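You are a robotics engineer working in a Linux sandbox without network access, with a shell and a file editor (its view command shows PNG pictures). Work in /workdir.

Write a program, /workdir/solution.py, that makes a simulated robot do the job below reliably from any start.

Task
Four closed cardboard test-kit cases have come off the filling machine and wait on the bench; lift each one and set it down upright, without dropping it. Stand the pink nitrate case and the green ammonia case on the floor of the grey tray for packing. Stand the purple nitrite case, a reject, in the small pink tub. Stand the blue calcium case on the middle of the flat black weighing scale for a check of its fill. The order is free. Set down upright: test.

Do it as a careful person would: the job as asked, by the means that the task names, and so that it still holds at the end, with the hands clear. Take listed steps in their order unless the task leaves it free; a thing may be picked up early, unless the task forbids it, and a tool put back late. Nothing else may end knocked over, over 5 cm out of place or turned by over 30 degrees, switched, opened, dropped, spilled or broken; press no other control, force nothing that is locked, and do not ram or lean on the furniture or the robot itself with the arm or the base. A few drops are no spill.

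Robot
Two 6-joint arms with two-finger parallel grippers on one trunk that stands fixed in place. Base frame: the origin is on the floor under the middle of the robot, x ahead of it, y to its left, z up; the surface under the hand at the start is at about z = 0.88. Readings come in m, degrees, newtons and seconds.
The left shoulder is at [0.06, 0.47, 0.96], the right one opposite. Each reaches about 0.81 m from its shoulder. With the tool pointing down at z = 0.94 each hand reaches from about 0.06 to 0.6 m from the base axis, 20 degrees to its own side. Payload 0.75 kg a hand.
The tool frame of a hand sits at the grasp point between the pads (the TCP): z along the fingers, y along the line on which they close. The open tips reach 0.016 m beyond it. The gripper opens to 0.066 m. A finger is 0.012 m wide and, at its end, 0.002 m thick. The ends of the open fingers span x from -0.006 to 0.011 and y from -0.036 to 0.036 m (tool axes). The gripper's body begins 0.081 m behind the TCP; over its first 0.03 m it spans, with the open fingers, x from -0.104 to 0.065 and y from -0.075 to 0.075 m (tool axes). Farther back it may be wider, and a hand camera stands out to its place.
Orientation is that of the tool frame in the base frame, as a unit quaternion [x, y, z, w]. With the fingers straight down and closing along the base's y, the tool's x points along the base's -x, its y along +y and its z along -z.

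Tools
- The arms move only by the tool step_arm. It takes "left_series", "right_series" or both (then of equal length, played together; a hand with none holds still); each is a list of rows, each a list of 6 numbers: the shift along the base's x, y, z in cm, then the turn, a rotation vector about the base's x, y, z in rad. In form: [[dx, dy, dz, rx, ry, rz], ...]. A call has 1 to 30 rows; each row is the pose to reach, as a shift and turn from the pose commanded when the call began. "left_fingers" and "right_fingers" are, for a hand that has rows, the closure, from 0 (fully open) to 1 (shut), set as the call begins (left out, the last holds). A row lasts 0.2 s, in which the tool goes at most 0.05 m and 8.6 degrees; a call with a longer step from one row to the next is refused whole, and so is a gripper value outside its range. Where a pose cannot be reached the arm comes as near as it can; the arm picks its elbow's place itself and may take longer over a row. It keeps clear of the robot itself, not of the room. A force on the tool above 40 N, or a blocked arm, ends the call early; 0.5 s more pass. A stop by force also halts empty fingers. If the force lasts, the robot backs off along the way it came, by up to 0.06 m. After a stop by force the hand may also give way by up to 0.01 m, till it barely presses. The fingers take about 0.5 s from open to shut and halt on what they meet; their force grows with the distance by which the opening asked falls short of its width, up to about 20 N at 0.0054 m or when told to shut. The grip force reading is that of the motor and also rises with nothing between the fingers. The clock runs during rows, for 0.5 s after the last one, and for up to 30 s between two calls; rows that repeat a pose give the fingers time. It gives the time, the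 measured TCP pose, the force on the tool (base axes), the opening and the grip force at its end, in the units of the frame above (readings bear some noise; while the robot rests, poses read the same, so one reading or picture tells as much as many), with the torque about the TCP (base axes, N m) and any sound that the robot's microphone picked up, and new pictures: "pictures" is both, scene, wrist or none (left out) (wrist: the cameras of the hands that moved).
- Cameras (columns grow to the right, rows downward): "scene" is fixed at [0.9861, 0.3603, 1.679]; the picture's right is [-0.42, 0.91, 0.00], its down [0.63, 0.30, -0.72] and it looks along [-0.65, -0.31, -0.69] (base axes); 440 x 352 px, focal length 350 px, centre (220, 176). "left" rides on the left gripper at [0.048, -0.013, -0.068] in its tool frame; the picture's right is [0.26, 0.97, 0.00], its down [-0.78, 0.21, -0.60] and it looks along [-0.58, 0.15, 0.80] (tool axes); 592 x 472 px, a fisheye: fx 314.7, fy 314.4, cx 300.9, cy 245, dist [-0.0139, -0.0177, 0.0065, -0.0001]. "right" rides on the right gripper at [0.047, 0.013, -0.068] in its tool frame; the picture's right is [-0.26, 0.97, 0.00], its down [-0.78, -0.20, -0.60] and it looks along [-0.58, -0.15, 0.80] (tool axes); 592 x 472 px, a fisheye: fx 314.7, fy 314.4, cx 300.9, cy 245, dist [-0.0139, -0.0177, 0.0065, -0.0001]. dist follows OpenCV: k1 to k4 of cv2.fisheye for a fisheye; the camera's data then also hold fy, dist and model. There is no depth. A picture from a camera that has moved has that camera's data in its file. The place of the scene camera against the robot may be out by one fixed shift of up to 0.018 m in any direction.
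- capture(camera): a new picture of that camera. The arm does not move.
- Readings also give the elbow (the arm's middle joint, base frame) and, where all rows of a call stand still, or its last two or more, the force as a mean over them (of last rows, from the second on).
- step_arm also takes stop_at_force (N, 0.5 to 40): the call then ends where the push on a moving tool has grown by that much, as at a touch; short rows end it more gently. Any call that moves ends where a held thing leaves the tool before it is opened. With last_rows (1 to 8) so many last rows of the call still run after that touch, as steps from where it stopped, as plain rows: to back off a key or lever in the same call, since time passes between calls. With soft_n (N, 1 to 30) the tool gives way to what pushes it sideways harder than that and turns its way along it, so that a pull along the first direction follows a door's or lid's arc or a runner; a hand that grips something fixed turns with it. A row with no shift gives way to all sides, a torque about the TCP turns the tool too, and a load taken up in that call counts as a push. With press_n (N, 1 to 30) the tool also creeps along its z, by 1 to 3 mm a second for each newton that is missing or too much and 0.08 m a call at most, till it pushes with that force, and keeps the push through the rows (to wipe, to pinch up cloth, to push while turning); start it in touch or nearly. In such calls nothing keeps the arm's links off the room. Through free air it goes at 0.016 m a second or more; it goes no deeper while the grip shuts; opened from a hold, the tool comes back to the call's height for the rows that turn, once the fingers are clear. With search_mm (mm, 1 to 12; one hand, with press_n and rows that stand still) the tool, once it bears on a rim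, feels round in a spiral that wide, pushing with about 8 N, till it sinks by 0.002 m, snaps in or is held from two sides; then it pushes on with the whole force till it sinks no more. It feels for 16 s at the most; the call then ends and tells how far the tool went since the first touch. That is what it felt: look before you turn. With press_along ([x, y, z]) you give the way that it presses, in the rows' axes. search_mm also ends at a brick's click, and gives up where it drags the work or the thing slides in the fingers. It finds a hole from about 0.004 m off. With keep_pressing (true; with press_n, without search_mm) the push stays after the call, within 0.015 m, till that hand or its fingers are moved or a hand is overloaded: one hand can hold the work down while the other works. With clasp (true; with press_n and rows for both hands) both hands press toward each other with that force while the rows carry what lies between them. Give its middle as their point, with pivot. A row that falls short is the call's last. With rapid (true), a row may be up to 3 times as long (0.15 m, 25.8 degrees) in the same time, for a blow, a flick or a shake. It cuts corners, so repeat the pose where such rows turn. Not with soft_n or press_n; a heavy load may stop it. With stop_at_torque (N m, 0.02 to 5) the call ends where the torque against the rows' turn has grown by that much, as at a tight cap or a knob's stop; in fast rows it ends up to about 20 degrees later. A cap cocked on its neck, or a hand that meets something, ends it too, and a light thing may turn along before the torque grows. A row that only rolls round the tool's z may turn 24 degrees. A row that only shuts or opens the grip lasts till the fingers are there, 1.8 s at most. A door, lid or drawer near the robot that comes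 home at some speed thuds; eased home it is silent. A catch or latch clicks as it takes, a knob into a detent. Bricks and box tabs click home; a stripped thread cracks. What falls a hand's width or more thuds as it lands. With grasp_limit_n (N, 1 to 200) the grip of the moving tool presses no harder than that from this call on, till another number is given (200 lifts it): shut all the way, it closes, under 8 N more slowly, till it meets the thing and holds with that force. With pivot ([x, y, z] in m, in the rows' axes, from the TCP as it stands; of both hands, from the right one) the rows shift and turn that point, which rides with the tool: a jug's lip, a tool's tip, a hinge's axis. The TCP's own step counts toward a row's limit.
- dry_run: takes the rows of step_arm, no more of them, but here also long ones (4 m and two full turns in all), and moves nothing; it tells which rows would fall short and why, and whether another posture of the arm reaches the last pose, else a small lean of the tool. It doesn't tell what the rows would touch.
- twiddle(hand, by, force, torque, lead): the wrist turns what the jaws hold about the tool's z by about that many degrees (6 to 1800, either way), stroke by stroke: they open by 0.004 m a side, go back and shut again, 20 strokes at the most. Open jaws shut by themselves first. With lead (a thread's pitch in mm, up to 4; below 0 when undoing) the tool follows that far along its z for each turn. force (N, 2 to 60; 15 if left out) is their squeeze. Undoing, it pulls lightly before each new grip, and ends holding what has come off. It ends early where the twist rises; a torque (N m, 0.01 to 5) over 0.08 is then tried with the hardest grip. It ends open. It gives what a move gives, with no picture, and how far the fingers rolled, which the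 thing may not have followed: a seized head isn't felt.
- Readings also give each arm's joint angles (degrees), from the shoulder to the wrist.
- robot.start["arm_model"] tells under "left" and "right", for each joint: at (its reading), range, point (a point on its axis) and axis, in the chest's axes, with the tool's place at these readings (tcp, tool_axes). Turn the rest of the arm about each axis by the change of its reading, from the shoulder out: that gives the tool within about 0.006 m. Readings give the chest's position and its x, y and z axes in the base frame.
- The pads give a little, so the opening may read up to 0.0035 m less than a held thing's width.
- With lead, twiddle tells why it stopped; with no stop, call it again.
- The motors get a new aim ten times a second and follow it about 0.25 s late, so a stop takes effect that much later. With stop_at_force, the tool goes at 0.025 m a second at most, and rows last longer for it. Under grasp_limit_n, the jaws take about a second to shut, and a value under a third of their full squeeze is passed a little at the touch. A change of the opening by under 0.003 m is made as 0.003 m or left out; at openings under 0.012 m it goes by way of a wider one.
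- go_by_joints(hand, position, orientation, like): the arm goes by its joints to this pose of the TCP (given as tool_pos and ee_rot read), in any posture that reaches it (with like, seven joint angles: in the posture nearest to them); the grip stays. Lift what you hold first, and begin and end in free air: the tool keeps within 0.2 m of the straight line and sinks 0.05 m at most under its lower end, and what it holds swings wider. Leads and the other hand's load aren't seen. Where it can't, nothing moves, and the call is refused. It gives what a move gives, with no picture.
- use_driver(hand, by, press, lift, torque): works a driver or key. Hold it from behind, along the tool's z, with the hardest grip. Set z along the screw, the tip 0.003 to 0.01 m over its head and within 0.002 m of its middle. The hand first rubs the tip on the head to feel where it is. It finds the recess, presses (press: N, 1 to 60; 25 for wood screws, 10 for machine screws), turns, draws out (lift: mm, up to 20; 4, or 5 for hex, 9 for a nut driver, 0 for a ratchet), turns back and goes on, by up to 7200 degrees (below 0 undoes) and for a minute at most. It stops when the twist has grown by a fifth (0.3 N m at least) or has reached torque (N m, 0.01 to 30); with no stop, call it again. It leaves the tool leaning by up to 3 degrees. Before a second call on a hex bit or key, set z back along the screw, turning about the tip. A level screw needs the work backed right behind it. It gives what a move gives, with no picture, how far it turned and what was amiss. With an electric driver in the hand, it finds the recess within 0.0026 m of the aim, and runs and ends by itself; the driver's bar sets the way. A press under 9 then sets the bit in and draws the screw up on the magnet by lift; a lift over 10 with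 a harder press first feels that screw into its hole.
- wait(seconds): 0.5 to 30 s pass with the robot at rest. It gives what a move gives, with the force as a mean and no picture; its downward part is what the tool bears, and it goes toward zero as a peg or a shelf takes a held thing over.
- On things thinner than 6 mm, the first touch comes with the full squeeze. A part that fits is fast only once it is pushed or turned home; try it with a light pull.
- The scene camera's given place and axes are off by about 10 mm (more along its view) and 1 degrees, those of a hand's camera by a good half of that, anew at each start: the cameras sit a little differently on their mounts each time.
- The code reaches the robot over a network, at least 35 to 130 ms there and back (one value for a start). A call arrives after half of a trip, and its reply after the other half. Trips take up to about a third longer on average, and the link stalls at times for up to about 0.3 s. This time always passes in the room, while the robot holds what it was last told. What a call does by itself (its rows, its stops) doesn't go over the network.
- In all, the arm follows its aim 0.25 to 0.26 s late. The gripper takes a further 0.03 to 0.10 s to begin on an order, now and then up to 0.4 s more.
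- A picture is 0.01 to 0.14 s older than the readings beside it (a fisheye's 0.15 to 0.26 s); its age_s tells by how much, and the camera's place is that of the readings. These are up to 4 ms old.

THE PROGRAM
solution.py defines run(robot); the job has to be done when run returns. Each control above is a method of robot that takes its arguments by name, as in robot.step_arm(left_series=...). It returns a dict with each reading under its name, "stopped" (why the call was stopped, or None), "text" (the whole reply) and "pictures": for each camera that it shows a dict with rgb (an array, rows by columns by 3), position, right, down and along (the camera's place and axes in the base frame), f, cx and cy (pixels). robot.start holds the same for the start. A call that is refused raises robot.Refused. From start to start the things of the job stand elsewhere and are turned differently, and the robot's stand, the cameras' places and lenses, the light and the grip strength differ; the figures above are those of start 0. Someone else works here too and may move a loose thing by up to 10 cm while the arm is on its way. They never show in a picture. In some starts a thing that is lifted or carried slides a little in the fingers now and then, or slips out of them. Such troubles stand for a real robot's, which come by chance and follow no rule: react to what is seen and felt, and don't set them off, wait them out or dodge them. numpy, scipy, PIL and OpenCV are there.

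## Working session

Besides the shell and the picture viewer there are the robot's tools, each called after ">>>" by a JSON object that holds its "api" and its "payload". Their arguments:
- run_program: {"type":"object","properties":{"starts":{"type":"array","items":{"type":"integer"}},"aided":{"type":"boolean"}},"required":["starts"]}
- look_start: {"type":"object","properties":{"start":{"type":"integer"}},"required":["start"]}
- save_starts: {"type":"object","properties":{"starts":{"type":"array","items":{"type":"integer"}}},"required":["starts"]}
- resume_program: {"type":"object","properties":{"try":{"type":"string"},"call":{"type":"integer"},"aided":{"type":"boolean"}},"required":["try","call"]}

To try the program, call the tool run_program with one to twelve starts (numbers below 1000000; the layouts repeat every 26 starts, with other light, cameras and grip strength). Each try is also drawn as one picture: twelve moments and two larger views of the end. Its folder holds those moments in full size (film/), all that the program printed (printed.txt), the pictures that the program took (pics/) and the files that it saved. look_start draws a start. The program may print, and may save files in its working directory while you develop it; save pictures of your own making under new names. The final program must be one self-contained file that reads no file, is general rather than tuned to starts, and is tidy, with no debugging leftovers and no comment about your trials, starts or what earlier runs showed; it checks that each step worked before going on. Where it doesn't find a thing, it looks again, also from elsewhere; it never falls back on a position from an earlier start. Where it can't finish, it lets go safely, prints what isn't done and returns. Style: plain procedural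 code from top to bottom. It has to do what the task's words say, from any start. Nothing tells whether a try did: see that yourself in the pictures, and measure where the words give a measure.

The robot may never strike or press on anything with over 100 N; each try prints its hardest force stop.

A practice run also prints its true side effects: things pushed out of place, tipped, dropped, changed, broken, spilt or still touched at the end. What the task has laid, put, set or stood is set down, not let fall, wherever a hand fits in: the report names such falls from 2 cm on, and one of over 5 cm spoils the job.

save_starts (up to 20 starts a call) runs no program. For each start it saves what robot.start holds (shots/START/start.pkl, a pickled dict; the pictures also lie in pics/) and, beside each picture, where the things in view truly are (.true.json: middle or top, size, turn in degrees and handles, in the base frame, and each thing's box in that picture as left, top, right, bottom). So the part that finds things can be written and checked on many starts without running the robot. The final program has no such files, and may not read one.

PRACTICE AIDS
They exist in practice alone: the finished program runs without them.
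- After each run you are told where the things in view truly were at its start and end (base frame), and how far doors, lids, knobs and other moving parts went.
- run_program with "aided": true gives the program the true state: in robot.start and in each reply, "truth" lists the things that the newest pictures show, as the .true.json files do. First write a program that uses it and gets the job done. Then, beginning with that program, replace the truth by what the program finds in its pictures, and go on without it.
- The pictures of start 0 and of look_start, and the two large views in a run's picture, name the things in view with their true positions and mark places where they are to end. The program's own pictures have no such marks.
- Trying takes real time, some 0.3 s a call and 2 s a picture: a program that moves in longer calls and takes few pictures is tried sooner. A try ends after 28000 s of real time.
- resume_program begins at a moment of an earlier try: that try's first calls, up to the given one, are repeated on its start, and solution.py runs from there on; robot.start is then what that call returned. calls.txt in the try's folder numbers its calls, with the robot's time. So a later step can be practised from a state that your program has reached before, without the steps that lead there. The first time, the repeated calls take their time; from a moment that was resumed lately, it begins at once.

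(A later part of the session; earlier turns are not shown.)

>>> {"api": "run_program", "payload": {"starts": [286,287,288,289,290,291,292,293,294,295,296,297]}}

```text
start 286: the program ran to its end; ended at 262 s after 136 calls; force stops 0; side effects: none; picture: runs/028_start286/film.png
truly, at the start (base frame, m): nitrate test kit middle [0.338, -0.251, 0.94], turned 117.0 degrees; grey tray top [0.388, -0.024, 0.883], turned -98.0 degrees; ammonia test kit middle [0.294, 0.249, 0.94], turned 170.0 degrees; nitrite test kit middle [0.329, 0.466, 0.94], turned 81.0 degrees; pink tub top [0.462, 0.285, 0.883], turned -11.0 degrees; calcium test kit middle [0.544, -0.343, 0.94], turned -102.0 degrees; bench scale pan top [0.622, 0.0, 0.898], turned 90.0 degrees; grey tray middle [0.388, -0.024, 0.93], turned -98.0 degrees; pink tub middle [0.462, 0.285, 0.92], turned -11.0 degrees; pencil middle [0.53, -0.17, 0.884], turned 95.0 degrees; assembly bench second drawer middle [0.445, 0.245, 0.768], slid to 0.0 (shut 0.0, open 0.34); drill driver direction switch middle [0.622, 0.288, 1.044], slid to -0.005 (shut -0.005, open 0.005); assembly bench third drawer middle [0.445, -0.245, 0.768], slid to 0.0 (shut 0.0, open 0.34); drill driver middle [0.628, 0.294, 1.02], turned -15.0 degrees; drill driver trigger middle [0.634, 0.314, 1.033], slid to -0.0 (shut 0.0, open 0.008); bench scale middle [0.64, 0.0, 0.889], turned 90.0 degrees
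truly, at the end (base frame, m): nitrate test kit middle [0.383, -0.082, 0.944], turned -7.0 degrees; grey tray top [0.389, -0.024, 0.883], turned -98.0 degrees; ammonia test kit middle [0.397, 0.036, 0.944], turned 172.0 degrees; nitrite test kit middle [0.465, 0.287, 0.944], turned -10.0 degrees; pink tub top [0.464, 0.284, 0.883], turned -11.0 degrees; calcium test kit middle [0.613, 0.002, 0.958], turned -131.0 degrees; pink tub middle [0.464, 0.284, 0.92], turned -11.0 degrees; drill driver direction switch middle [0.622, 0.288, 1.044], slid to -0.005 (shut -0.005, open 0.005); drill driver middle [0.628, 0.294, 1.02], turned -15.0 degrees; drill driver chuck middle [0.652, 0.382, 1.08], turned to 0.0 degrees (shut 0.0, open 360.0); drill driver trigger middle [0.634, 0.314, 1.033], slid to -0.0 (shut 0.0, open 0.008)
truly, parts that move: assembly bench second drawer slides from 0 (shut) to 340 (open) mm: 0 at the start, 0 to 0 on the way, 0 at the end; drill driver direction switch slides from -5 (shut) to 5 (open) mm: -5 at the start, -5 to -5 on the way, -5 at the end; assembly bench third drawer slides from 0 (shut) to 340 (open) mm: 0 at the start, 0 to 0 on the way, 0 at the end; drill driver trigger slides from 0 (shut) to 8 (open) mm: -0 at the start, -0 to -0 on the way, -0 at the end; drill driver chuck turns from 0 (shut) to 360 (open) degrees: 0 at the start, 0 to 0 on the way, 0 at the end; drill driver battery release button slides from 0 (shut) to 4 (open) mm: -0 at the start, -0 to -0 on the way, -0 at the end; assembly bench fourth drawer slides from 0 (shut) to 340 (open) mm: 0 at the start, 0 to 0 on the way, 0 at the end; bench scale tare button slides from 0 (shut) to 2 (open) mm: -0 at the start, -0 to -0 on the way, -0 at the end

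start 287: the program ran to its end; ended at 271 s after 134 calls; force stops 0; side effects: none; picture: runs/028_start287/film.png
truly, at the start (base frame, m): nitrate test kit middle [0.368, -0.274, 0.94], turned 91.0 degrees; grey tray top [0.4, 0.0, 0.883], turned 90.0 degrees; ammonia test kit middle [0.282, 0.223, 0.94], turned -48.0 degrees; nitrite test kit middle [0.299, 0.397, 0.94], turned -68.0 degrees; pink tub top [0.476, 0.256, 0.883], turned 180.0 degrees; calcium test kit middle [0.467, -0.286, 0.94], turned -137.0 degrees; bench scale pan top [0.622, 0.0, 0.898], turned 90.0 degrees; grey tray middle [0.4, 0.0, 0.93], turned 90.0 degrees; pink tub middle [0.476, 0.256, 0.92], turned 180.0 degrees; drill driver direction switch middle [0.622, 0.288, 1.044], slid to -0.005 (shut -0.005, open 0.005); pencil middle [0.53, -0.17, 0.884], turned 95.0 degrees; drill driver middle [0.628, 0.294, 1.02], turned -15.0 degrees; drill driver trigger middle [0.634, 0.314, 1.033], slid to -0.0 (shut 0.0, open 0.008); assembly bench second drawer middle [0.445, 0.245, 0.768], slid to 0.0 (shut 0.0, open 0.34); drill driver chuck middle [0.652, 0.382, 1.08], turned to 0.0 degrees (shut 0.0, open 360.0); assembly bench third drawer middle [0.445, -0.245, 0.768], slid to 0.0 (shut 0.0, open 0.34)
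truly, at the end (base frame, m): nitrate test kit middle [0.4, -0.06, 0.944], turned -180.0 degrees; grey tray top [0.4, 0.0, 0.883], turned 90.0 degrees; ammonia test kit middle [0.4, 0.059, 0.944], turned -1.0 degrees; nitrite test kit middle [0.476, 0.255, 0.944], turned 0.0 degrees; calcium test kit middle [0.626, 0.001, 0.958], turned -119.0 degrees; pink tub middle [0.478, 0.256, 0.92], turned 180.0 degrees; drill driver direction switch middle [0.622, 0.288, 1.044], slid to -0.005 (shut -0.005, open 0.005); drill driver chuck middle [0.652, 0.382, 1.08], turned to 0.0 degrees (shut 0.0, open 360.0); drill driver middle [0.628, 0.294, 1.02], turned -15.0 degrees; drill driver trigger middle [0.634, 0.314, 1.033], slid to -0.0 (shut 0.0, open 0.008)
truly, parts that move: drill driver direction switch slides from -5 (shut) to 5 (open) mm: -5 at the start, -5 to -5 on the way, -5 at the end; drill driver trigger slides from 0 (shut) to 8 (open) mm: -0 at the start, -0 to -0 on the way, -0 at the end; assembly bench second drawer slides from 0 (shut) to 340 (open) mm: 0 at the start, 0 to 0 on the way, 0 at the end; drill driver chuck turns from 0 (shut) to 360 (open) degrees: 0 at the start, 0 to 0 on the way, 0 at the end; assembly bench third drawer slides from 0 (shut) to 340 (open) mm: 0 at the start, 0 to 0 on the way, 0 at the end; assembly bench first drawer slides from 0 (shut) to 340 (open) mm: 0 at the start, 0 to 0 on the way, 0 at the end; drill driver battery release button slides from 0 (shut) to 4 (open) mm: -0 at the start, -0 to -0 on the way, -0 at the end; bench scale tare button slides from 0 (shut) to 2 (open) mm: -0 at the start, -0 to -0 on the way, -0 at the end

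start 288: the program ran to its end; ended at 236 s after 122 calls; force stops 0; side effects: none; picture: runs/028_start288/film.png
truly, at the start (base frame, m): nitrate test kit middle [0.365, -0.257, 0.94], turned 173.0 degrees; grey tray top [0.336, -0.013, 0.883], turned 90.0 degrees; ammonia test kit middle [0.276, 0.263, 0.94], turned 100.0 degrees; nitrite test kit middle [0.273, 0.412, 0.94], turned 88.0 degrees; pink tub top [0.447, 0.261, 0.883], turned -10.0 degrees; calcium test kit middle [0.459, -0.372, 0.94], turned 151.0 degrees; bench scale pan top [0.622, 0.0, 0.898], turned 90.0 degrees; grey tray middle [0.336, -0.013, 0.93], turned 90.0 degrees; pink tub middle [0.447, 0.261, 0.92], turned -10.0 degrees; pencil middle [0.53, -0.17, 0.884], turned 95.0 degrees; assembly bench second drawer middle [0.445, 0.245, 0.768], slid to 0.0 (shut 0.0, open 0.34); drill driver direction switch middle [0.622, 0.288, 1.044], slid to -0.005 (shut -0.005, open 0.005); assembly bench third drawer middle [0.445, -0.245, 0.768], slid to 0.0 (shut 0.0, open 0.34); drill driver middle [0.628, 0.294, 1.02], turned -15.0 degrees; drill driver trigger middle [0.634, 0.314, 1.033], slid to -0.0 (shut 0.0, open 0.008); bench scale middle [0.64, 0.0, 0.889], turned 90.0 degrees
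truly, at the end (base frame, m): nitrate test kit middle [0.336, -0.065, 0.944], turned -179.0 degrees; ammonia test kit middle [0.335, 0.047, 0.944], turned -180.0 degrees; nitrite test kit middle [0.451, 0.26, 0.944], turned 171.0 degrees; pink tub top [0.45, 0.26, 0.883], turned -10.0 degrees; calcium test kit middle [0.622, 0.001, 0.958], turned -139.0 degrees; bench scale pan top [0.622, 0.0, 0.898], turned 90.0 degrees; pink tub middle [0.45, 0.26, 0.92], turned -10.0 degrees; drill driver direction switch middle [0.622, 0.288, 1.044], slid to -0.005 (shut -0.005, open 0.005); drill driver chuck middle [0.652, 0.382, 1.08], turned to 0.0 degrees (shut 0.0, open 360.0); drill driver middle [0.628, 0.294, 1.02], turned -15.0 degrees; drill driver trigger middle [0.634, 0.314, 1.033], slid to -0.0 (shut 0.0, open 0.008)
truly, parts that move: assembly bench second drawer slides from 0 (shut) to 340 (open) mm: 0 at the start, 0 to 0 on the way, 0 at the end; drill driver direction switch slides from -5 (shut) to 5 (open) mm: -5 at the start, -5 to -5 on the way, -5 at the end; assembly bench third drawer slides from 0 (shut) to 340 (open) mm: 0 at the start, 0 to 0 on the way, 0 at the end; drill driver trigger slides from 0 (shut) to 8 (open) mm: -0 at the start, -0 to -0 on the way, -0 at the end; drill driver chuck turns from 0 (shut) to 360 (open) degrees: 0 at the start, 0 to 0 on the way, 0 at the end; bench scale tare button slides from 0 (shut) to 2 (open) mm: -0 at the start, -0 to -0 on the way, -0 at the end; spare ball valve handle turns from 0 (shut) to 90 (open) degrees: 0 at the start, 0 to 0 on the way, 0 at the end; moisture meter power switch turns from -7 (shut) to 7 (open) degrees: -7 at the start, -7 to -7 on the way, -7 at the end

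start 289: the program ran to its end; ended at 255 s after 135 calls; force stops 0; side effects: none; picture: runs/028_start289/film.png
truly, at the start (base frame, m): nitrate test kit middle [0.389, -0.31, 0.94], turned 75.0 degrees; grey tray top [0.375, -0.065, 0.883], turned 97.0 degrees; ammonia test kit middle [0.29, 0.151, 0.94], turned 147.0 degrees; nitrite test kit middle [0.366, 0.371, 0.94], turned -131.0 degrees; pink tub top [0.49, 0.204, 0.883], turned -86.0 degrees; calcium test kit middle [0.506, -0.383, 0.94], turned 5.0 degrees; bench scale pan top [0.622, -0.05, 0.898], turned 90.0 degrees; grey tray middle [0.375, -0.065, 0.93], turned 97.0 degrees; pink tub middle [0.49, 0.204, 0.92], turned -86.0 degrees; pencil middle [0.53, -0.22, 0.884], turned 95.0 degrees; drill driver direction switch middle [0.621, 0.238, 1.044], slid to -0.005 (shut -0.005, open 0.005); assembly bench second drawer middle [0.445, 0.195, 0.768], slid to 0.0 (shut 0.0, open 0.34); drill driver middle [0.628, 0.244, 1.02], turned -15.0 degrees; drill driver trigger middle [0.634, 0.265, 1.033], slid to -0.0 (shut 0.0, open 0.008); assembly bench third drawer middle [0.445, -0.295, 0.768], slid to 0.0 (shut 0.0, open 0.34); bench scale middle [0.64, -0.05, 0.889], turned 90.0 degrees
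truly, at the end (base frame, m): nitrate test kit middle [0.383, -0.121, 0.944], turned 6.0 degrees; ammonia test kit middle [0.368, -0.008, 0.944], turned 97.0 degrees; nitrite test kit middle [0.489, 0.2, 0.944], turned 104.0 degrees; pink tub top [0.491, 0.203, 0.883], turned -86.0 degrees; calcium test kit middle [0.622, -0.045, 0.958], turned 40.0 degrees; bench scale pan top [0.622, -0.05, 0.898], turned 90.0 degrees; pink tub middle [0.491, 0.203, 0.92], turned -86.0 degrees; drill driver chuck middle [0.652, 0.332, 1.08], turned to 0.0 degrees (shut 0.0, open 360.0); drill driver direction switch middle [0.621, 0.238, 1.044], slid to -0.005 (shut -0.005, open 0.005); drill driver trigger middle [0.634, 0.265, 1.033], slid to -0.0 (shut 0.0, open 0.008); drill driver middle [0.628, 0.244, 1.02], turned -15.0 degrees
truly, parts that move: drill driver direction switch slides from -5 (shut) to 5 (open) mm: -5 at the start, -5 to -5 on the way, -5 at the end; assembly bench second drawer slides from 0 (shut) to 340 (open) mm: 0 at the start, 0 to 0 on the way, 0 at the end; drill driver trigger slides from 0 (shut) to 8 (open) mm: -0 at the start, -0 to -0 on the way, -0 at the end; assembly bench third drawer slides from 0 (shut) to 340 (open) mm: 0 at the start, 0 to 0 on the way, 0 at the end; drill driver chuck turns from 0 (shut) to 360 (open) degrees: 0 at the start, 0 to 0 on the way, 0 at the end; drill driver battery release button slides from 0 (shut) to 4 (open) mm: -0 at the start, -0 to -0 on the way, -0 at the end; bench scale tare button slides from 0 (shut) to 2 (open) mm: -0 at the start, -0 to -0 on the way, -0 at the end; spare ball valve handle turns from 0 (shut) to 90 (open) degrees: 0 at the start, 0 to 0 on the way, 0 at the end

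start 290: the program ran to its end; ended at 328 s after 172 calls; force stops 0; side effects: none; picture: runs/028_start290/film.png
truly, at the start (base frame, m): nitrate test kit middle [0.292, -0.301, 0.94], turned 11.0 degrees; grey tray top [0.365, 0.05, 0.883], turned -1.0 degrees; ammonia test kit middle [0.276, 0.301, 0.94], turned -69.0 degrees; nitrite test kit middle [0.377, 0.473, 0.94], turned 144.0 degrees; pink tub top [0.442, 0.298, 0.883], turned 178.0 degrees; calcium test kit middle [0.488, -0.165, 0.94], turned -48.0 degrees; bench scale pan top [0.622, 0.05, 0.898], turned 90.0 degrees; grey tray middle [0.365, 0.05, 0.93], turned -1.0 degrees; pink tub middle [0.442, 0.298, 0.92], turned 178.0 degrees; pencil middle [0.532, -0.12, 0.884], turned 97.0 degrees; drill driver direction switch middle [0.622, 0.338, 1.044], slid to -0.005 (shut -0.005, open 0.005); assembly bench third drawer middle [0.445, -0.195, 0.768], slid to 0.0 (shut 0.0, open 0.34); drill driver middle [0.628, 0.344, 1.02], turned -15.0 degrees; drill driver trigger middle [0.634, 0.364, 1.033], slid to -0.0 (shut 0.0, open 0.008); bench scale middle [0.64, 0.05, 0.889], turned 90.0 degrees; assembly bench second drawer middle [0.445, 0.295, 0.768], slid to 0.0 (shut 0.0, open 0.34)
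truly, at the end (base frame, m): nitrate test kit middle [0.428, 0.052, 0.944], turned 68.0 degrees; grey tray top [0.365, 0.05, 0.883], turned -1.0 degrees; ammonia test kit middle [0.31, 0.049, 0.944], turned -91.0 degrees; nitrite test kit middle [0.446, 0.297, 0.944], turned 177.0 degrees; pink tub top [0.445, 0.297, 0.883], turned 178.0 degrees; calcium test kit middle [0.621, 0.051, 0.958], turned 60.0 degrees; bench scale pan top [0.622, 0.05, 0.898], turned 90.0 degrees; pink tub middle [0.445, 0.297, 0.92], turned 178.0 degrees; drill driver direction switch middle [0.622, 0.338, 1.044], slid to -0.005 (shut -0.005, open 0.005); drill driver middle [0.628, 0.344, 1.02], turned -15.0 degrees; drill driver trigger middle [0.634, 0.364, 1.033], slid to -0.0 (shut 0.0, open 0.008); drill driver chuck middle [0.652, 0.432, 1.08], turned to 0.0 degrees (shut 0.0, open 360.0); grey tray middle [0.365, 0.05, 0.93], turned -1.0 degrees
truly, parts that move: drill driver direction switch slides from -5 (shut) to 5 (open) mm: -5 at the start, -5 to -5 on the way, -5 at the end; assembly bench third drawer slides from 0 (shut) to 340 (open) mm: 0 at the start, 0 to 0 on the way, 0 at the end; drill driver trigger slides from 0 (shut) to 8 (open) mm: -0 at the start, -0 to -0 on the way, -0 at the end; assembly bench second drawer slides from 0 (shut) to 340 (open) mm: 0 at the start, 0 to 0 on the way, 0 at the end; drill driver chuck turns from 0 (shut) to 360 (open) degrees: 0 at the start, 0 to 0 on the way, 0 at the end; bench scale tare button slides from 0 (shut) to 2 (open) mm: -0 at the start, -0 to -0 on the way, -0 at the end; assembly bench first drawer slides from 0 (shut) to 340 (open) mm: 0 at the start, 0 to 0 on the way, 0 at the end; drill driver battery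 release button slides from 0 (shut) to 4 (open) mm: -0 at the start, -0 to -0 on the way, -0 at the end

start 291: the program ran to its end; ended at 239 s after 128 calls; force stops 0; side effects: none; picture: runs/028_start291/film.png
truly, at the start (base frame, m): nitrate test kit middle [0.29, -0.339, 0.94], turned 16.0 degrees; grey tray top [0.383, -0.05, 0.883], turned 81.0 degrees; ammonia test kit middle [0.298, 0.215, 0.94], turned -49.0 degrees; nitrite test kit middle [0.352, 0.33, 0.94], turned -37.0 degrees; pink tub top [0.45, 0.2, 0.883], turned -180.0 degrees; calcium test kit middle [0.479, -0.309, 0.94], turned 130.0 degrees; bench scale pan top [0.622, -0.05, 0.898], turned 90.0 degrees; grey tray middle [0.383, -0.05, 0.93], turned 81.0 degrees; pink tub middle [0.45, 0.2, 0.92], turned -180.0 degrees; pencil middle [0.53, -0.22, 0.884], turned 95.0 degrees; drill driver direction switch middle [0.622, 0.238, 1.044], slid to -0.005 (shut -0.005, open 0.005); assembly bench second drawer middle [0.445, 0.195, 0.768], slid to 0.0 (shut 0.0, open 0.34); drill driver middle [0.628, 0.244, 1.02], turned -15.0 degrees; drill driver trigger middle [0.634, 0.264, 1.033], slid to -0.0 (shut 0.0, open 0.008); assembly bench third drawer middle [0.445, -0.295, 0.768], slid to 0.0 (shut 0.0, open 0.34); bench scale middle [0.64, -0.05, 0.889], turned 90.0 degrees
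truly, at the end (base frame, m): nitrate test kit middle [0.377, -0.107, 0.944], turned -8.0 degrees; grey tray top [0.383, -0.05, 0.883], turned 81.0 degrees; ammonia test kit middle [0.393, 0.007, 0.944], turned -30.0 degrees; nitrite test kit middle [0.451, 0.2, 0.944], turned -1.0 degrees; calcium test kit middle [0.617, -0.047, 0.958], turned -140.0 degrees; pink tub middle [0.452, 0.199, 0.92], turned 180.0 degrees; drill driver chuck middle [0.652, 0.332, 1.08], turned to 0.0 degrees (shut 0.0, open 360.0); drill driver direction switch middle [0.622, 0.238, 1.044], slid to -0.005 (shut -0.005, open 0.005); drill driver trigger middle [0.634, 0.264, 1.033], slid to -0.0 (shut 0.0, open 0.008); drill driver middle [0.628, 0.244, 1.02], turned -15.0 degrees
truly, parts that move: drill driver direction switch slides from -5 (shut) to 5 (open) mm: -5 at the start, -5 to -5 on the way, -5 at the end; assembly bench second drawer slides from 0 (shut) to 340 (open) mm: 0 at the start, 0 to 0 on the way, 0 at the end; drill driver trigger slides from 0 (shut) to 8 (open) mm: -0 at the start, -0 to -0 on the way, -0 at the end; assembly bench third drawer slides from 0 (shut) to 340 (open) mm: 0 at the start, 0 to 0 on the way, 0 at the end; drill driver chuck turns from 0 (shut) to 360 (open) degrees: 0 at the start, 0 to 0 on the way, 0 at the end; drill driver battery release button slides from 0 (shut) to 4 (open) mm: -0 at the start, -0 to -0 on the way, -0 at the end; bench scale tare button slides from 0 (shut) to 2 (open) mm: -0 at the start, -0 to -0 on the way, -0 at the end; spare ball valve handle turns from 0 (shut) to 90 (open) degrees: 0 at the start, 0 to 0 on the way, 0 at the end

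start 292: the program ran to its end; ended at 233 s after 123 calls; force stops 0; side effects: none; picture: runs/028_start292/film.png
truly, at the start (base frame, m): nitrate test kit middle [0.307, -0.312, 0.94], turned 9.0 degrees; grey tray top [0.412, -0.079, 0.883], turned -89.0 degrees; ammonia test kit middle [0.314, 0.168, 0.94], turned 106.0 degrees; nitrite test kit middle [0.284, 0.4, 0.94], turned 178.0 degrees; pink tub top [0.466, 0.191, 0.883], turned 172.0 degrees; calcium test kit middle [0.426, -0.348, 0.94], turned -161.0 degrees; bench scale pan top [0.622, -0.05, 0.898], turned 90.0 degrees; grey tray middle [0.412, -0.079, 0.93], turned -89.0 degrees; pink tub middle [0.466, 0.191, 0.92], turned 172.0 degrees; pencil middle [0.53, -0.22, 0.884], turned 95.0 degrees; drill driver direction switch middle [0.622, 0.238, 1.044], slid to -0.005 (shut -0.005, open 0.005); assembly bench second drawer middle [0.445, 0.195, 0.768], slid to 0.0 (shut 0.0, open 0.34); drill driver middle [0.628, 0.244, 1.02], turned -15.0 degrees; drill driver trigger middle [0.634, 0.264, 1.033], slid to -0.0 (shut 0.0, open 0.008); assembly bench third drawer middle [0.445, -0.295, 0.768], slid to 0.0 (shut 0.0, open 0.34); drill battery middle [0.633, 0.262, 0.905], turned -15.0 degrees
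truly, at the end (base frame, m): nitrate test kit middle [0.418, -0.136, 0.944], turned 2.0 degrees; ammonia test kit middle [0.413, -0.02, 0.944], turned 141.0 degrees; nitrite test kit middle [0.469, 0.187, 0.944], turned 172.0 degrees; calcium test kit middle [0.622, -0.047, 0.958], turned -140.0 degrees; pink tub middle [0.468, 0.19, 0.92], turned 171.0 degrees; drill driver chuck middle [0.652, 0.332, 1.08], turned to 0.0 degrees (shut 0.0, open 360.0); drill driver direction switch middle [0.622, 0.238, 1.044], slid to -0.005 (shut -0.005, open 0.005); drill driver trigger middle [0.634, 0.264, 1.033], slid to -0.0 (shut 0.0, open 0.008); drill driver middle [0.628, 0.244, 1.02], turned -15.0 degrees
truly, parts that move: drill driver direction switch slides from -5 (shut) to 5 (open) mm: -5 at the start, -5 to -5 on the way, -5 at the end; assembly bench second drawer slides from 0 (shut) to 340 (open) mm: 0 at the start, 0 to 0 on the way, 0 at the end; drill driver trigger slides from 0 (shut) to 8 (open) mm: -0 at the start, -0 to -0 on the way, -0 at the end; assembly bench third drawer slides from 0 (shut) to 340 (open) mm: 0 at the start, 0 to 0 on the way, 0 at the end; drill driver chuck turns from 0 (shut) to 360 (open) degrees: 0 at the start, 0 to 0 on the way, 0 at the end; bench scale tare button slides from 0 (shut) to 2 (open) mm: -0 at the start, -0 to -0 on the way, -0 at the end; moisture meter power switch turns from -7 (shut) to 7 (open) degrees: -7 at the start, -7 to -7 on the way, -7 at the end; spare ball valve handle turns from 0 (shut) to 90 (open) degrees: 0 at the start, 0 to 0 on the way, 0 at the end

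start 293: the program ran to its end; ended at 251 s after 131 calls; force stops 0; side effects: none; picture: runs/028_start293/film.png
truly, at the start (base frame, m): nitrate test kit middle [0.307, -0.295, 0.94], turned 120.0 degrees; grey tray top [0.331, -0.077, 0.883], turned 93.0 degrees; ammonia test kit middle [0.297, 0.185, 0.94], turned 36.0 degrees; nitrite test kit middle [0.359, 0.358, 0.94], turned -15.0 degrees; pink tub top [0.45, 0.2, 0.883], turned -180.0 degrees; calcium test kit middle [0.451, -0.393, 0.94], turned -159.0 degrees; bench scale pan top [0.622, -0.05, 0.898], turned 90.0 degrees; grey tray middle [0.331, -0.077, 0.93], turned 93.0 degrees; pink tub middle [0.45, 0.2, 0.92], turned -180.0 degrees; pencil middle [0.53, -0.22, 0.884], turned 95.0 degrees; assembly bench second drawer middle [0.445, 0.195, 0.768], slid to 0.0 (shut 0.0, open 0.34); drill driver direction switch middle [0.622, 0.238, 1.044], slid to -0.005 (shut -0.005, open 0.005); drill driver middle [0.628, 0.244, 1.02], turned -15.0 degrees; drill driver trigger middle [0.634, 0.264, 1.033], slid to -0.0 (shut 0.0, open 0.008); assembly bench third drawer middle [0.445, -0.295, 0.768], slid to 0.0 (shut 0.0, open 0.34); bench scale middle [0.64, -0.05, 0.889], turned 90.0 degrees
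truly, at the end (base frame, m): nitrate test kit middle [0.336, -0.134, 0.944], turned 3.0 degrees; ammonia test kit middle [0.328, -0.019, 0.944], turned -87.0 degrees; nitrite test kit middle [0.452, 0.199, 0.944], turned 0.0 degrees; calcium test kit middle [0.627, -0.046, 0.958], turned -140.0 degrees; pink tub middle [0.452, 0.199, 0.92], turned 180.0 degrees; grey tray middle [0.332, -0.077, 0.93], turned 93.0 degrees; drill driver chuck middle [0.652, 0.332, 1.08], turned to 0.0 degrees (shut 0.0, open 360.0); drill driver direction switch middle [0.622, 0.238, 1.044], slid to -0.005 (shut -0.005, open 0.005); drill driver trigger middle [0.634, 0.264, 1.033], slid to -0.0 (shut 0.0, open 0.008); drill driver middle [0.628, 0.244, 1.02], turned -15.0 degrees
truly, parts that move: assembly bench second drawer slides from 0 (shut) to 340 (open) mm: 0 at the start, 0 to 0 on the way, 0 at the end; drill driver direction switch slides from -5 (shut) to 5 (open) mm: -5 at the start, -5 to -5 on the way, -5 at the end; drill driver trigger slides from 0 (shut) to 8 (open) mm: -0 at the start, -0 to -0 on the way, -0 at the end; assembly bench third drawer slides from 0 (shut) to 340 (open) mm: 0 at the start, 0 to 0 on the way, 0 at the end; drill driver chuck turns from 0 (shut) to 360 (open) degrees: 0 at the start, 0 to 0 on the way, 0 at the end; drill driver battery release button slides from 0 (shut) to 4 (open) mm: -0 at the start, -0 to -0 on the way, -0 at the end; spare ball valve handle turns from 0 (shut) to 90 (open) degrees: 0 at the start, 0 to 0 on the way, 0 at the end; assembly bench fourth drawer slides from 0 (shut) to 340 (open) mm: 0 at the start, 0 to 0 on the way, 0 at the end

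start 294: the program ran to its end; ended at 270 s after 142 calls; force stops 0; side effects: none; picture: runs/028_start294/film.png
truly, at the start (base frame, m): nitrate test kit middle [0.4, -0.359, 0.94], turned -35.0 degrees; grey tray top [0.421, -0.08, 0.883], turned 88.0 degrees; ammonia test kit middle [0.35, 0.17, 0.94], turned 90.0 degrees; nitrite test kit middle [0.434, 0.336, 0.94], turned 177.0 degrees; pink tub top [0.5, 0.2, 0.883], turned -180.0 degrees; calcium test kit middle [0.529, -0.413, 0.94], turned -64.0 degrees; bench scale pan top [0.672, -0.05, 0.898], turned 90.0 degrees; grey tray middle [0.421, -0.08, 0.93], turned 88.0 degrees; pink tub middle [0.5, 0.2, 0.92], turned -180.0 degrees; pencil middle [0.58, -0.22, 0.884], turned 95.0 degrees; assembly bench third drawer middle [0.495, -0.295, 0.768], slid to 0.0 (shut 0.0, open 0.34); assembly bench second drawer middle [0.495, 0.195, 0.768], slid to 0.0 (shut 0.0, open 0.34); drill driver direction switch middle [0.672, 0.238, 1.044], slid to -0.005 (shut -0.005, open 0.005); drill driver middle [0.678, 0.244, 1.02], turned -15.0 degrees; bench scale middle [0.69, -0.05, 0.889], turned 90.0 degrees
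truly, at the end (base frame, m): nitrate test kit middle [0.419, -0.137, 0.944], turned -2.0 degrees; ammonia test kit middle [0.426, -0.022, 0.944], turned 147.0 degrees; nitrite test kit middle [0.502, 0.199, 0.944], turned -179.0 degrees; pink tub top [0.501, 0.2, 0.883], turned 180.0 degrees; calcium test kit middle [0.676, -0.053, 0.958], turned 48.0 degrees; bench scale pan top [0.672, -0.05, 0.898], turned 90.0 degrees; pink tub middle [0.501, 0.2, 0.92], turned 180.0 degrees
truly, parts that move: assembly bench third drawer slides from 0 (shut) to 340 (open) mm: 0 at the start, 0 to 0 on the way, 0 at the end; assembly bench second drawer slides from 0 (shut) to 340 (open) mm: 0 at the start, 0 to 0 on the way, 0 at the end; drill driver direction switch slides from -5 (shut) to 5 (open) mm: -5 at the start, -5 to -5 on the way, -5 at the end; drill driver chuck turns from 0 (shut) to 360 (open) degrees: 0 at the start, 0 to 0 on the way, 0 at the end; drill driver trigger slides from 0 (shut) to 8 (open) mm: -0 at the start, -0 to -0 on the way, -0 at the end; spare ball valve handle turns from 0 (shut) to 90 (open) degrees: 0 at the start, 0 to 0 on the way, 0 at the end; assembly bench fourth drawer slides from 0 (shut) to 340 (open) mm: 0 at the start, 0 to 0 on the way, 0 at the end; bench scale tare button slides from 0 (shut) to 2 (open) mm: -0 at the start, -0 to -0 on the way, -0 at the end

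start 295: the program ran to its end; ended at 250 s after 130 calls; force stops 0; side effects: none; picture: runs/028_start295/film.png
truly, at the start (base frame, m): nitrate test kit middle [0.315, -0.288, 0.94], turned -45.0 degrees; grey tray top [0.391, -0.008, 0.883], turned 88.0 degrees; ammonia test kit middle [0.302, 0.265, 0.94], turned 106.0 degrees; nitrite test kit middle [0.304, 0.383, 0.94], turned 129.0 degrees; pink tub top [0.462, 0.258, 0.883], turned -92.0 degrees; calcium test kit middle [0.446, -0.243, 0.94], turned -163.0 degrees; bench scale pan top [0.622, 0.0, 0.898], turned 90.0 degrees; grey tray middle [0.391, -0.008, 0.93], turned 88.0 degrees; pink tub middle [0.462, 0.258, 0.92], turned -92.0 degrees; drill driver direction switch middle [0.622, 0.288, 1.044], slid to -0.005 (shut -0.005, open 0.005); drill driver middle [0.628, 0.294, 1.02], turned -15.0 degrees; pencil middle [0.53, -0.17, 0.884], turned 95.0 degrees; drill driver trigger middle [0.634, 0.314, 1.033], slid to -0.0 (shut 0.0, open 0.008); assembly bench second drawer middle [0.445, 0.245, 0.768], slid to 0.0 (shut 0.0, open 0.34); drill driver chuck middle [0.652, 0.382, 1.08], turned to 0.0 degrees (shut 0.0, open 360.0); drill battery middle [0.633, 0.312, 0.905], turned -15.0 degrees
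truly, at the end (base frame, m): nitrate test kit middle [0.391, -0.067, 0.944], turned -1.0 degrees; grey tray top [0.391, -0.008, 0.883], turned 88.0 degrees; ammonia test kit middle [0.396, 0.05, 0.944], turned 177.0 degrees; nitrite test kit middle [0.465, 0.255, 0.944], turned 88.0 degrees; pink tub top [0.462, 0.258, 0.883], turned -92.0 degrees; calcium test kit middle [0.619, -0.002, 0.958], turned -121.0 degrees; pink tub middle [0.462, 0.258, 0.92], turned -92.0 degrees; drill driver direction switch middle [0.622, 0.288, 1.044], slid to -0.005 (shut -0.005, open 0.005); drill driver chuck middle [0.652, 0.382, 1.08], turned to 0.0 degrees (shut 0.0, open 360.0); drill driver middle [0.628, 0.294, 1.02], turned -15.0 degrees; drill driver trigger middle [0.634, 0.314, 1.033], slid to -0.0 (shut 0.0, open 0.008)
truly, parts that move: drill driver direction switch slides from -5 (shut) to 5 (open) mm: -5 at the start, -5 to -5 on the way, -5 at the end; drill driver trigger slides from 0 (shut) to 8 (open) mm: -0 at the start, -0 to -0 on the way, -0 at the end; assembly bench second drawer slides from 0 (shut) to 340 (open) mm: 0 at the start, 0 to 0 on the way, 0 at the end; drill driver chuck turns from 0 (shut) to 360 (open) degrees: 0 at the start, 0 to 0 on the way, 0 at the end; assembly bench third drawer slides from 0 (shut) to 340 (open) mm: 0 at the start, 0 to 0 on the way, 0 at the end; assembly bench fourth drawer slides from 0 (shut) to 340 (open) mm: 0 at the start, 0 to 0 on the way, 0 at the end; bench scale tare button slides from 0 (shut) to 2 (open) mm: -0 at the start, -0 to -0 on the way, -0 at the end; spare ball valve handle turns from 0 (shut) to 90 (open) degrees: 0 at the start, 0 to 0 on the way, 0 at the end

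start 296: the program ran to its end; ended at 257 s after 138 calls; force stops 0; side effects: none; picture: runs/028_start296/film.png
truly, at the start (base frame, m): nitrate test kit middle [0.324, -0.333, 0.94], turned -34.0 degrees; grey tray top [0.4, 0.0, 0.883], turned 90.0 degrees; ammonia test kit middle [0.306, 0.239, 0.94], turned 90.0 degrees; nitrite test kit middle [0.302, 0.427, 0.94], turned -16.0 degrees; pink tub top [0.441, 0.27, 0.883], turned 91.0 degrees; calcium test kit middle [0.444, -0.205, 0.94], turned -170.0 degrees; bench scale pan top [0.622, 0.0, 0.898], turned 90.0 degrees; grey tray middle [0.4, 0.0, 0.93], turned 90.0 degrees; pink tub middle [0.441, 0.27, 0.92], turned 91.0 degrees; drill driver direction switch middle [0.622, 0.288, 1.044], slid to -0.005 (shut -0.005, open 0.005); pencil middle [0.53, -0.17, 0.884], turned 95.0 degrees; drill driver middle [0.628, 0.294, 1.02], turned -15.0 degrees; drill driver trigger middle [0.634, 0.314, 1.033], slid to -0.0 (shut 0.0, open 0.008); assembly bench second drawer middle [0.445, 0.245, 0.768], slid to 0.0 (shut 0.0, open 0.34); drill battery middle [0.633, 0.312, 0.905], turned -15.0 degrees; drill driver chuck middle [0.652, 0.382, 1.08], turned to 0.0 degrees (shut 0.0, open 360.0)
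truly, at the end (base frame, m): nitrate test kit middle [0.401, -0.058, 0.944], turned -1.0 degrees; ammonia test kit middle [0.397, 0.058, 0.944], turned -180.0 degrees; nitrite test kit middle [0.441, 0.267, 0.944], turned -88.0 degrees; pink tub top [0.442, 0.269, 0.883], turned 91.0 degrees; calcium test kit middle [0.623, 0.002, 0.958], turned -130.0 degrees; pink tub middle [0.442, 0.269, 0.92], turned 91.0 degrees; drill driver direction switch middle [0.622, 0.288, 1.044], slid to -0.005 (shut -0.005, open 0.005); drill driver chuck middle [0.652, 0.382, 1.08], turned to 0.0 degrees (shut 0.0, open 360.0); drill driver middle [0.628, 0.294, 1.02], turned -15.0 degrees; drill driver trigger middle [0.634, 0.314, 1.033], slid to -0.0 (shut 0.0, open 0.008)
truly, parts that move: drill driver direction switch slides from -5 (shut) to 5 (open) mm: -5 at the start, -5 to -5 on the way, -5 at the end; drill driver trigger slides from 0 (shut) to 8 (open) mm: -0 at the start, -0 to -0 on the way, -0 at the end; assembly bench second drawer slides from 0 (shut) to 340 (open) mm: 0 at the start, 0 to 0 on the way, 0 at the end; drill driver chuck turns from 0 (shut) to 360 (open) degrees: 0 at the start, 0 to 0 on the way, 0 at the end; drill driver battery release button slides from 0 (shut) to 4 (open) mm: -0 at the start, -0 to -0 on the way, -0 at the end; assembly bench third drawer slides from 0 (shut) to 340 (open) mm: 0 at the start, 0 to 0 on the way, 0 at the end; assembly bench fourth drawer slides from 0 (shut) to 340 (open) mm: 0 at the start, 0 to 0 on the way, 0 at the end; spare ball valve handle turns from 0 (shut) to 90 (open) degrees: 0 at the start, 0 to 0 on the way, 0 at the end

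start 297: the program ran to its end; ended at 238 s after 125 calls; force stops 0; side effects: none; picture: runs/028_start297/film.png
truly, at the start (base frame, m): nitrate test kit middle [0.365, -0.343, 0.94], turned -172.0 degrees; grey tray top [0.4, 0.0, 0.883], turned 90.0 degrees; ammonia test kit middle [0.288, 0.19, 0.94], turned -176.0 degrees; nitrite test kit middle [0.277, 0.36, 0.94], turned 102.0 degrees; pink tub top [0.442, 0.288, 0.883], turned 178.0 degrees; calcium test kit middle [0.513, -0.319, 0.94], turned 87.0 degrees; bench scale pan top [0.622, 0.0, 0.898], turned 90.0 degrees; grey tray middle [0.4, 0.0, 0.93], turned 90.0 degrees; pink tub middle [0.442, 0.288, 0.92], turned 178.0 degrees; pencil middle [0.53, -0.17, 0.884], turned 95.0 degrees; assembly bench third drawer middle [0.445, -0.245, 0.768], slid to 0.0 (shut 0.0, open 0.34); assembly bench second drawer middle [0.445, 0.245, 0.768], slid to 0.0 (shut 0.0, open 0.34); drill driver direction switch middle [0.622, 0.288, 1.044], slid to -0.005 (shut -0.005, open 0.005); drill driver middle [0.628, 0.294, 1.02], turned -15.0 degrees; drill driver trigger middle [0.634, 0.314, 1.033], slid to -0.0 (shut 0.0, open 0.008); bench scale middle [0.64, 0.0, 0.889], turned 90.0 degrees
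truly, at the end (base frame, m): nitrate test kit middle [0.402, -0.058, 0.944], turned 180.0 degrees; grey tray top [0.4, 0.0, 0.883], turned 90.0 degrees; ammonia test kit middle [0.401, 0.059, 0.944], turned -179.0 degrees; nitrite test kit middle [0.444, 0.288, 0.944], turned 179.0 degrees; calcium test kit middle [0.622, 0.002, 0.958], turned 51.0 degrees; pink tub middle [0.445, 0.287, 0.92], turned 178.0 degrees; drill driver direction switch middle [0.622, 0.288, 1.044], slid to -0.005 (shut -0.005, open 0.005); drill driver chuck middle [0.652, 0.382, 1.08], turned to 0.0 degrees (shut 0.0, open 360.0); drill driver middle [0.628, 0.294, 1.02], turned -15.0 degrees; drill driver trigger middle [0.634, 0.314, 1.033], slid to -0.0 (shut 0.0, open 0.008)
truly, parts that move: assembly bench third drawer slides from 0 (shut) to 340 (open) mm: 0 at the start, 0 to 0 on the way, 0 at the end; assembly bench second drawer slides from 0 (shut) to 340 (open) mm: 0 at the start, 0 to 0 on the way, 0 at the end; drill driver direction switch slides from -5 (shut) to 5 (open) mm: -5 at the start, -5 to -5 on the way, -5 at the end; drill driver trigger slides from 0 (shut) to 8 (open) mm: -0 at the start, -0 to -0 on the way, -0 at the end; drill driver chuck turns from 0 (shut) to 360 (open) degrees: 0 at the start, 0 to 0 on the way, 0 at the end; spare ball valve handle turns from 0 (shut) to 90 (open) degrees: 0 at the start, 0 to 0 on the way, 0 at the end; hot glue gun trigger slides from 0 (shut) to 12 (open) mm: -0 at the start, -0 to -0 on the way, -0 at the end; bench scale tare button slides from 0 (shut) to 2 (open) mm: -0 at the start, -0 to -0 on the way, -0 at the end
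```

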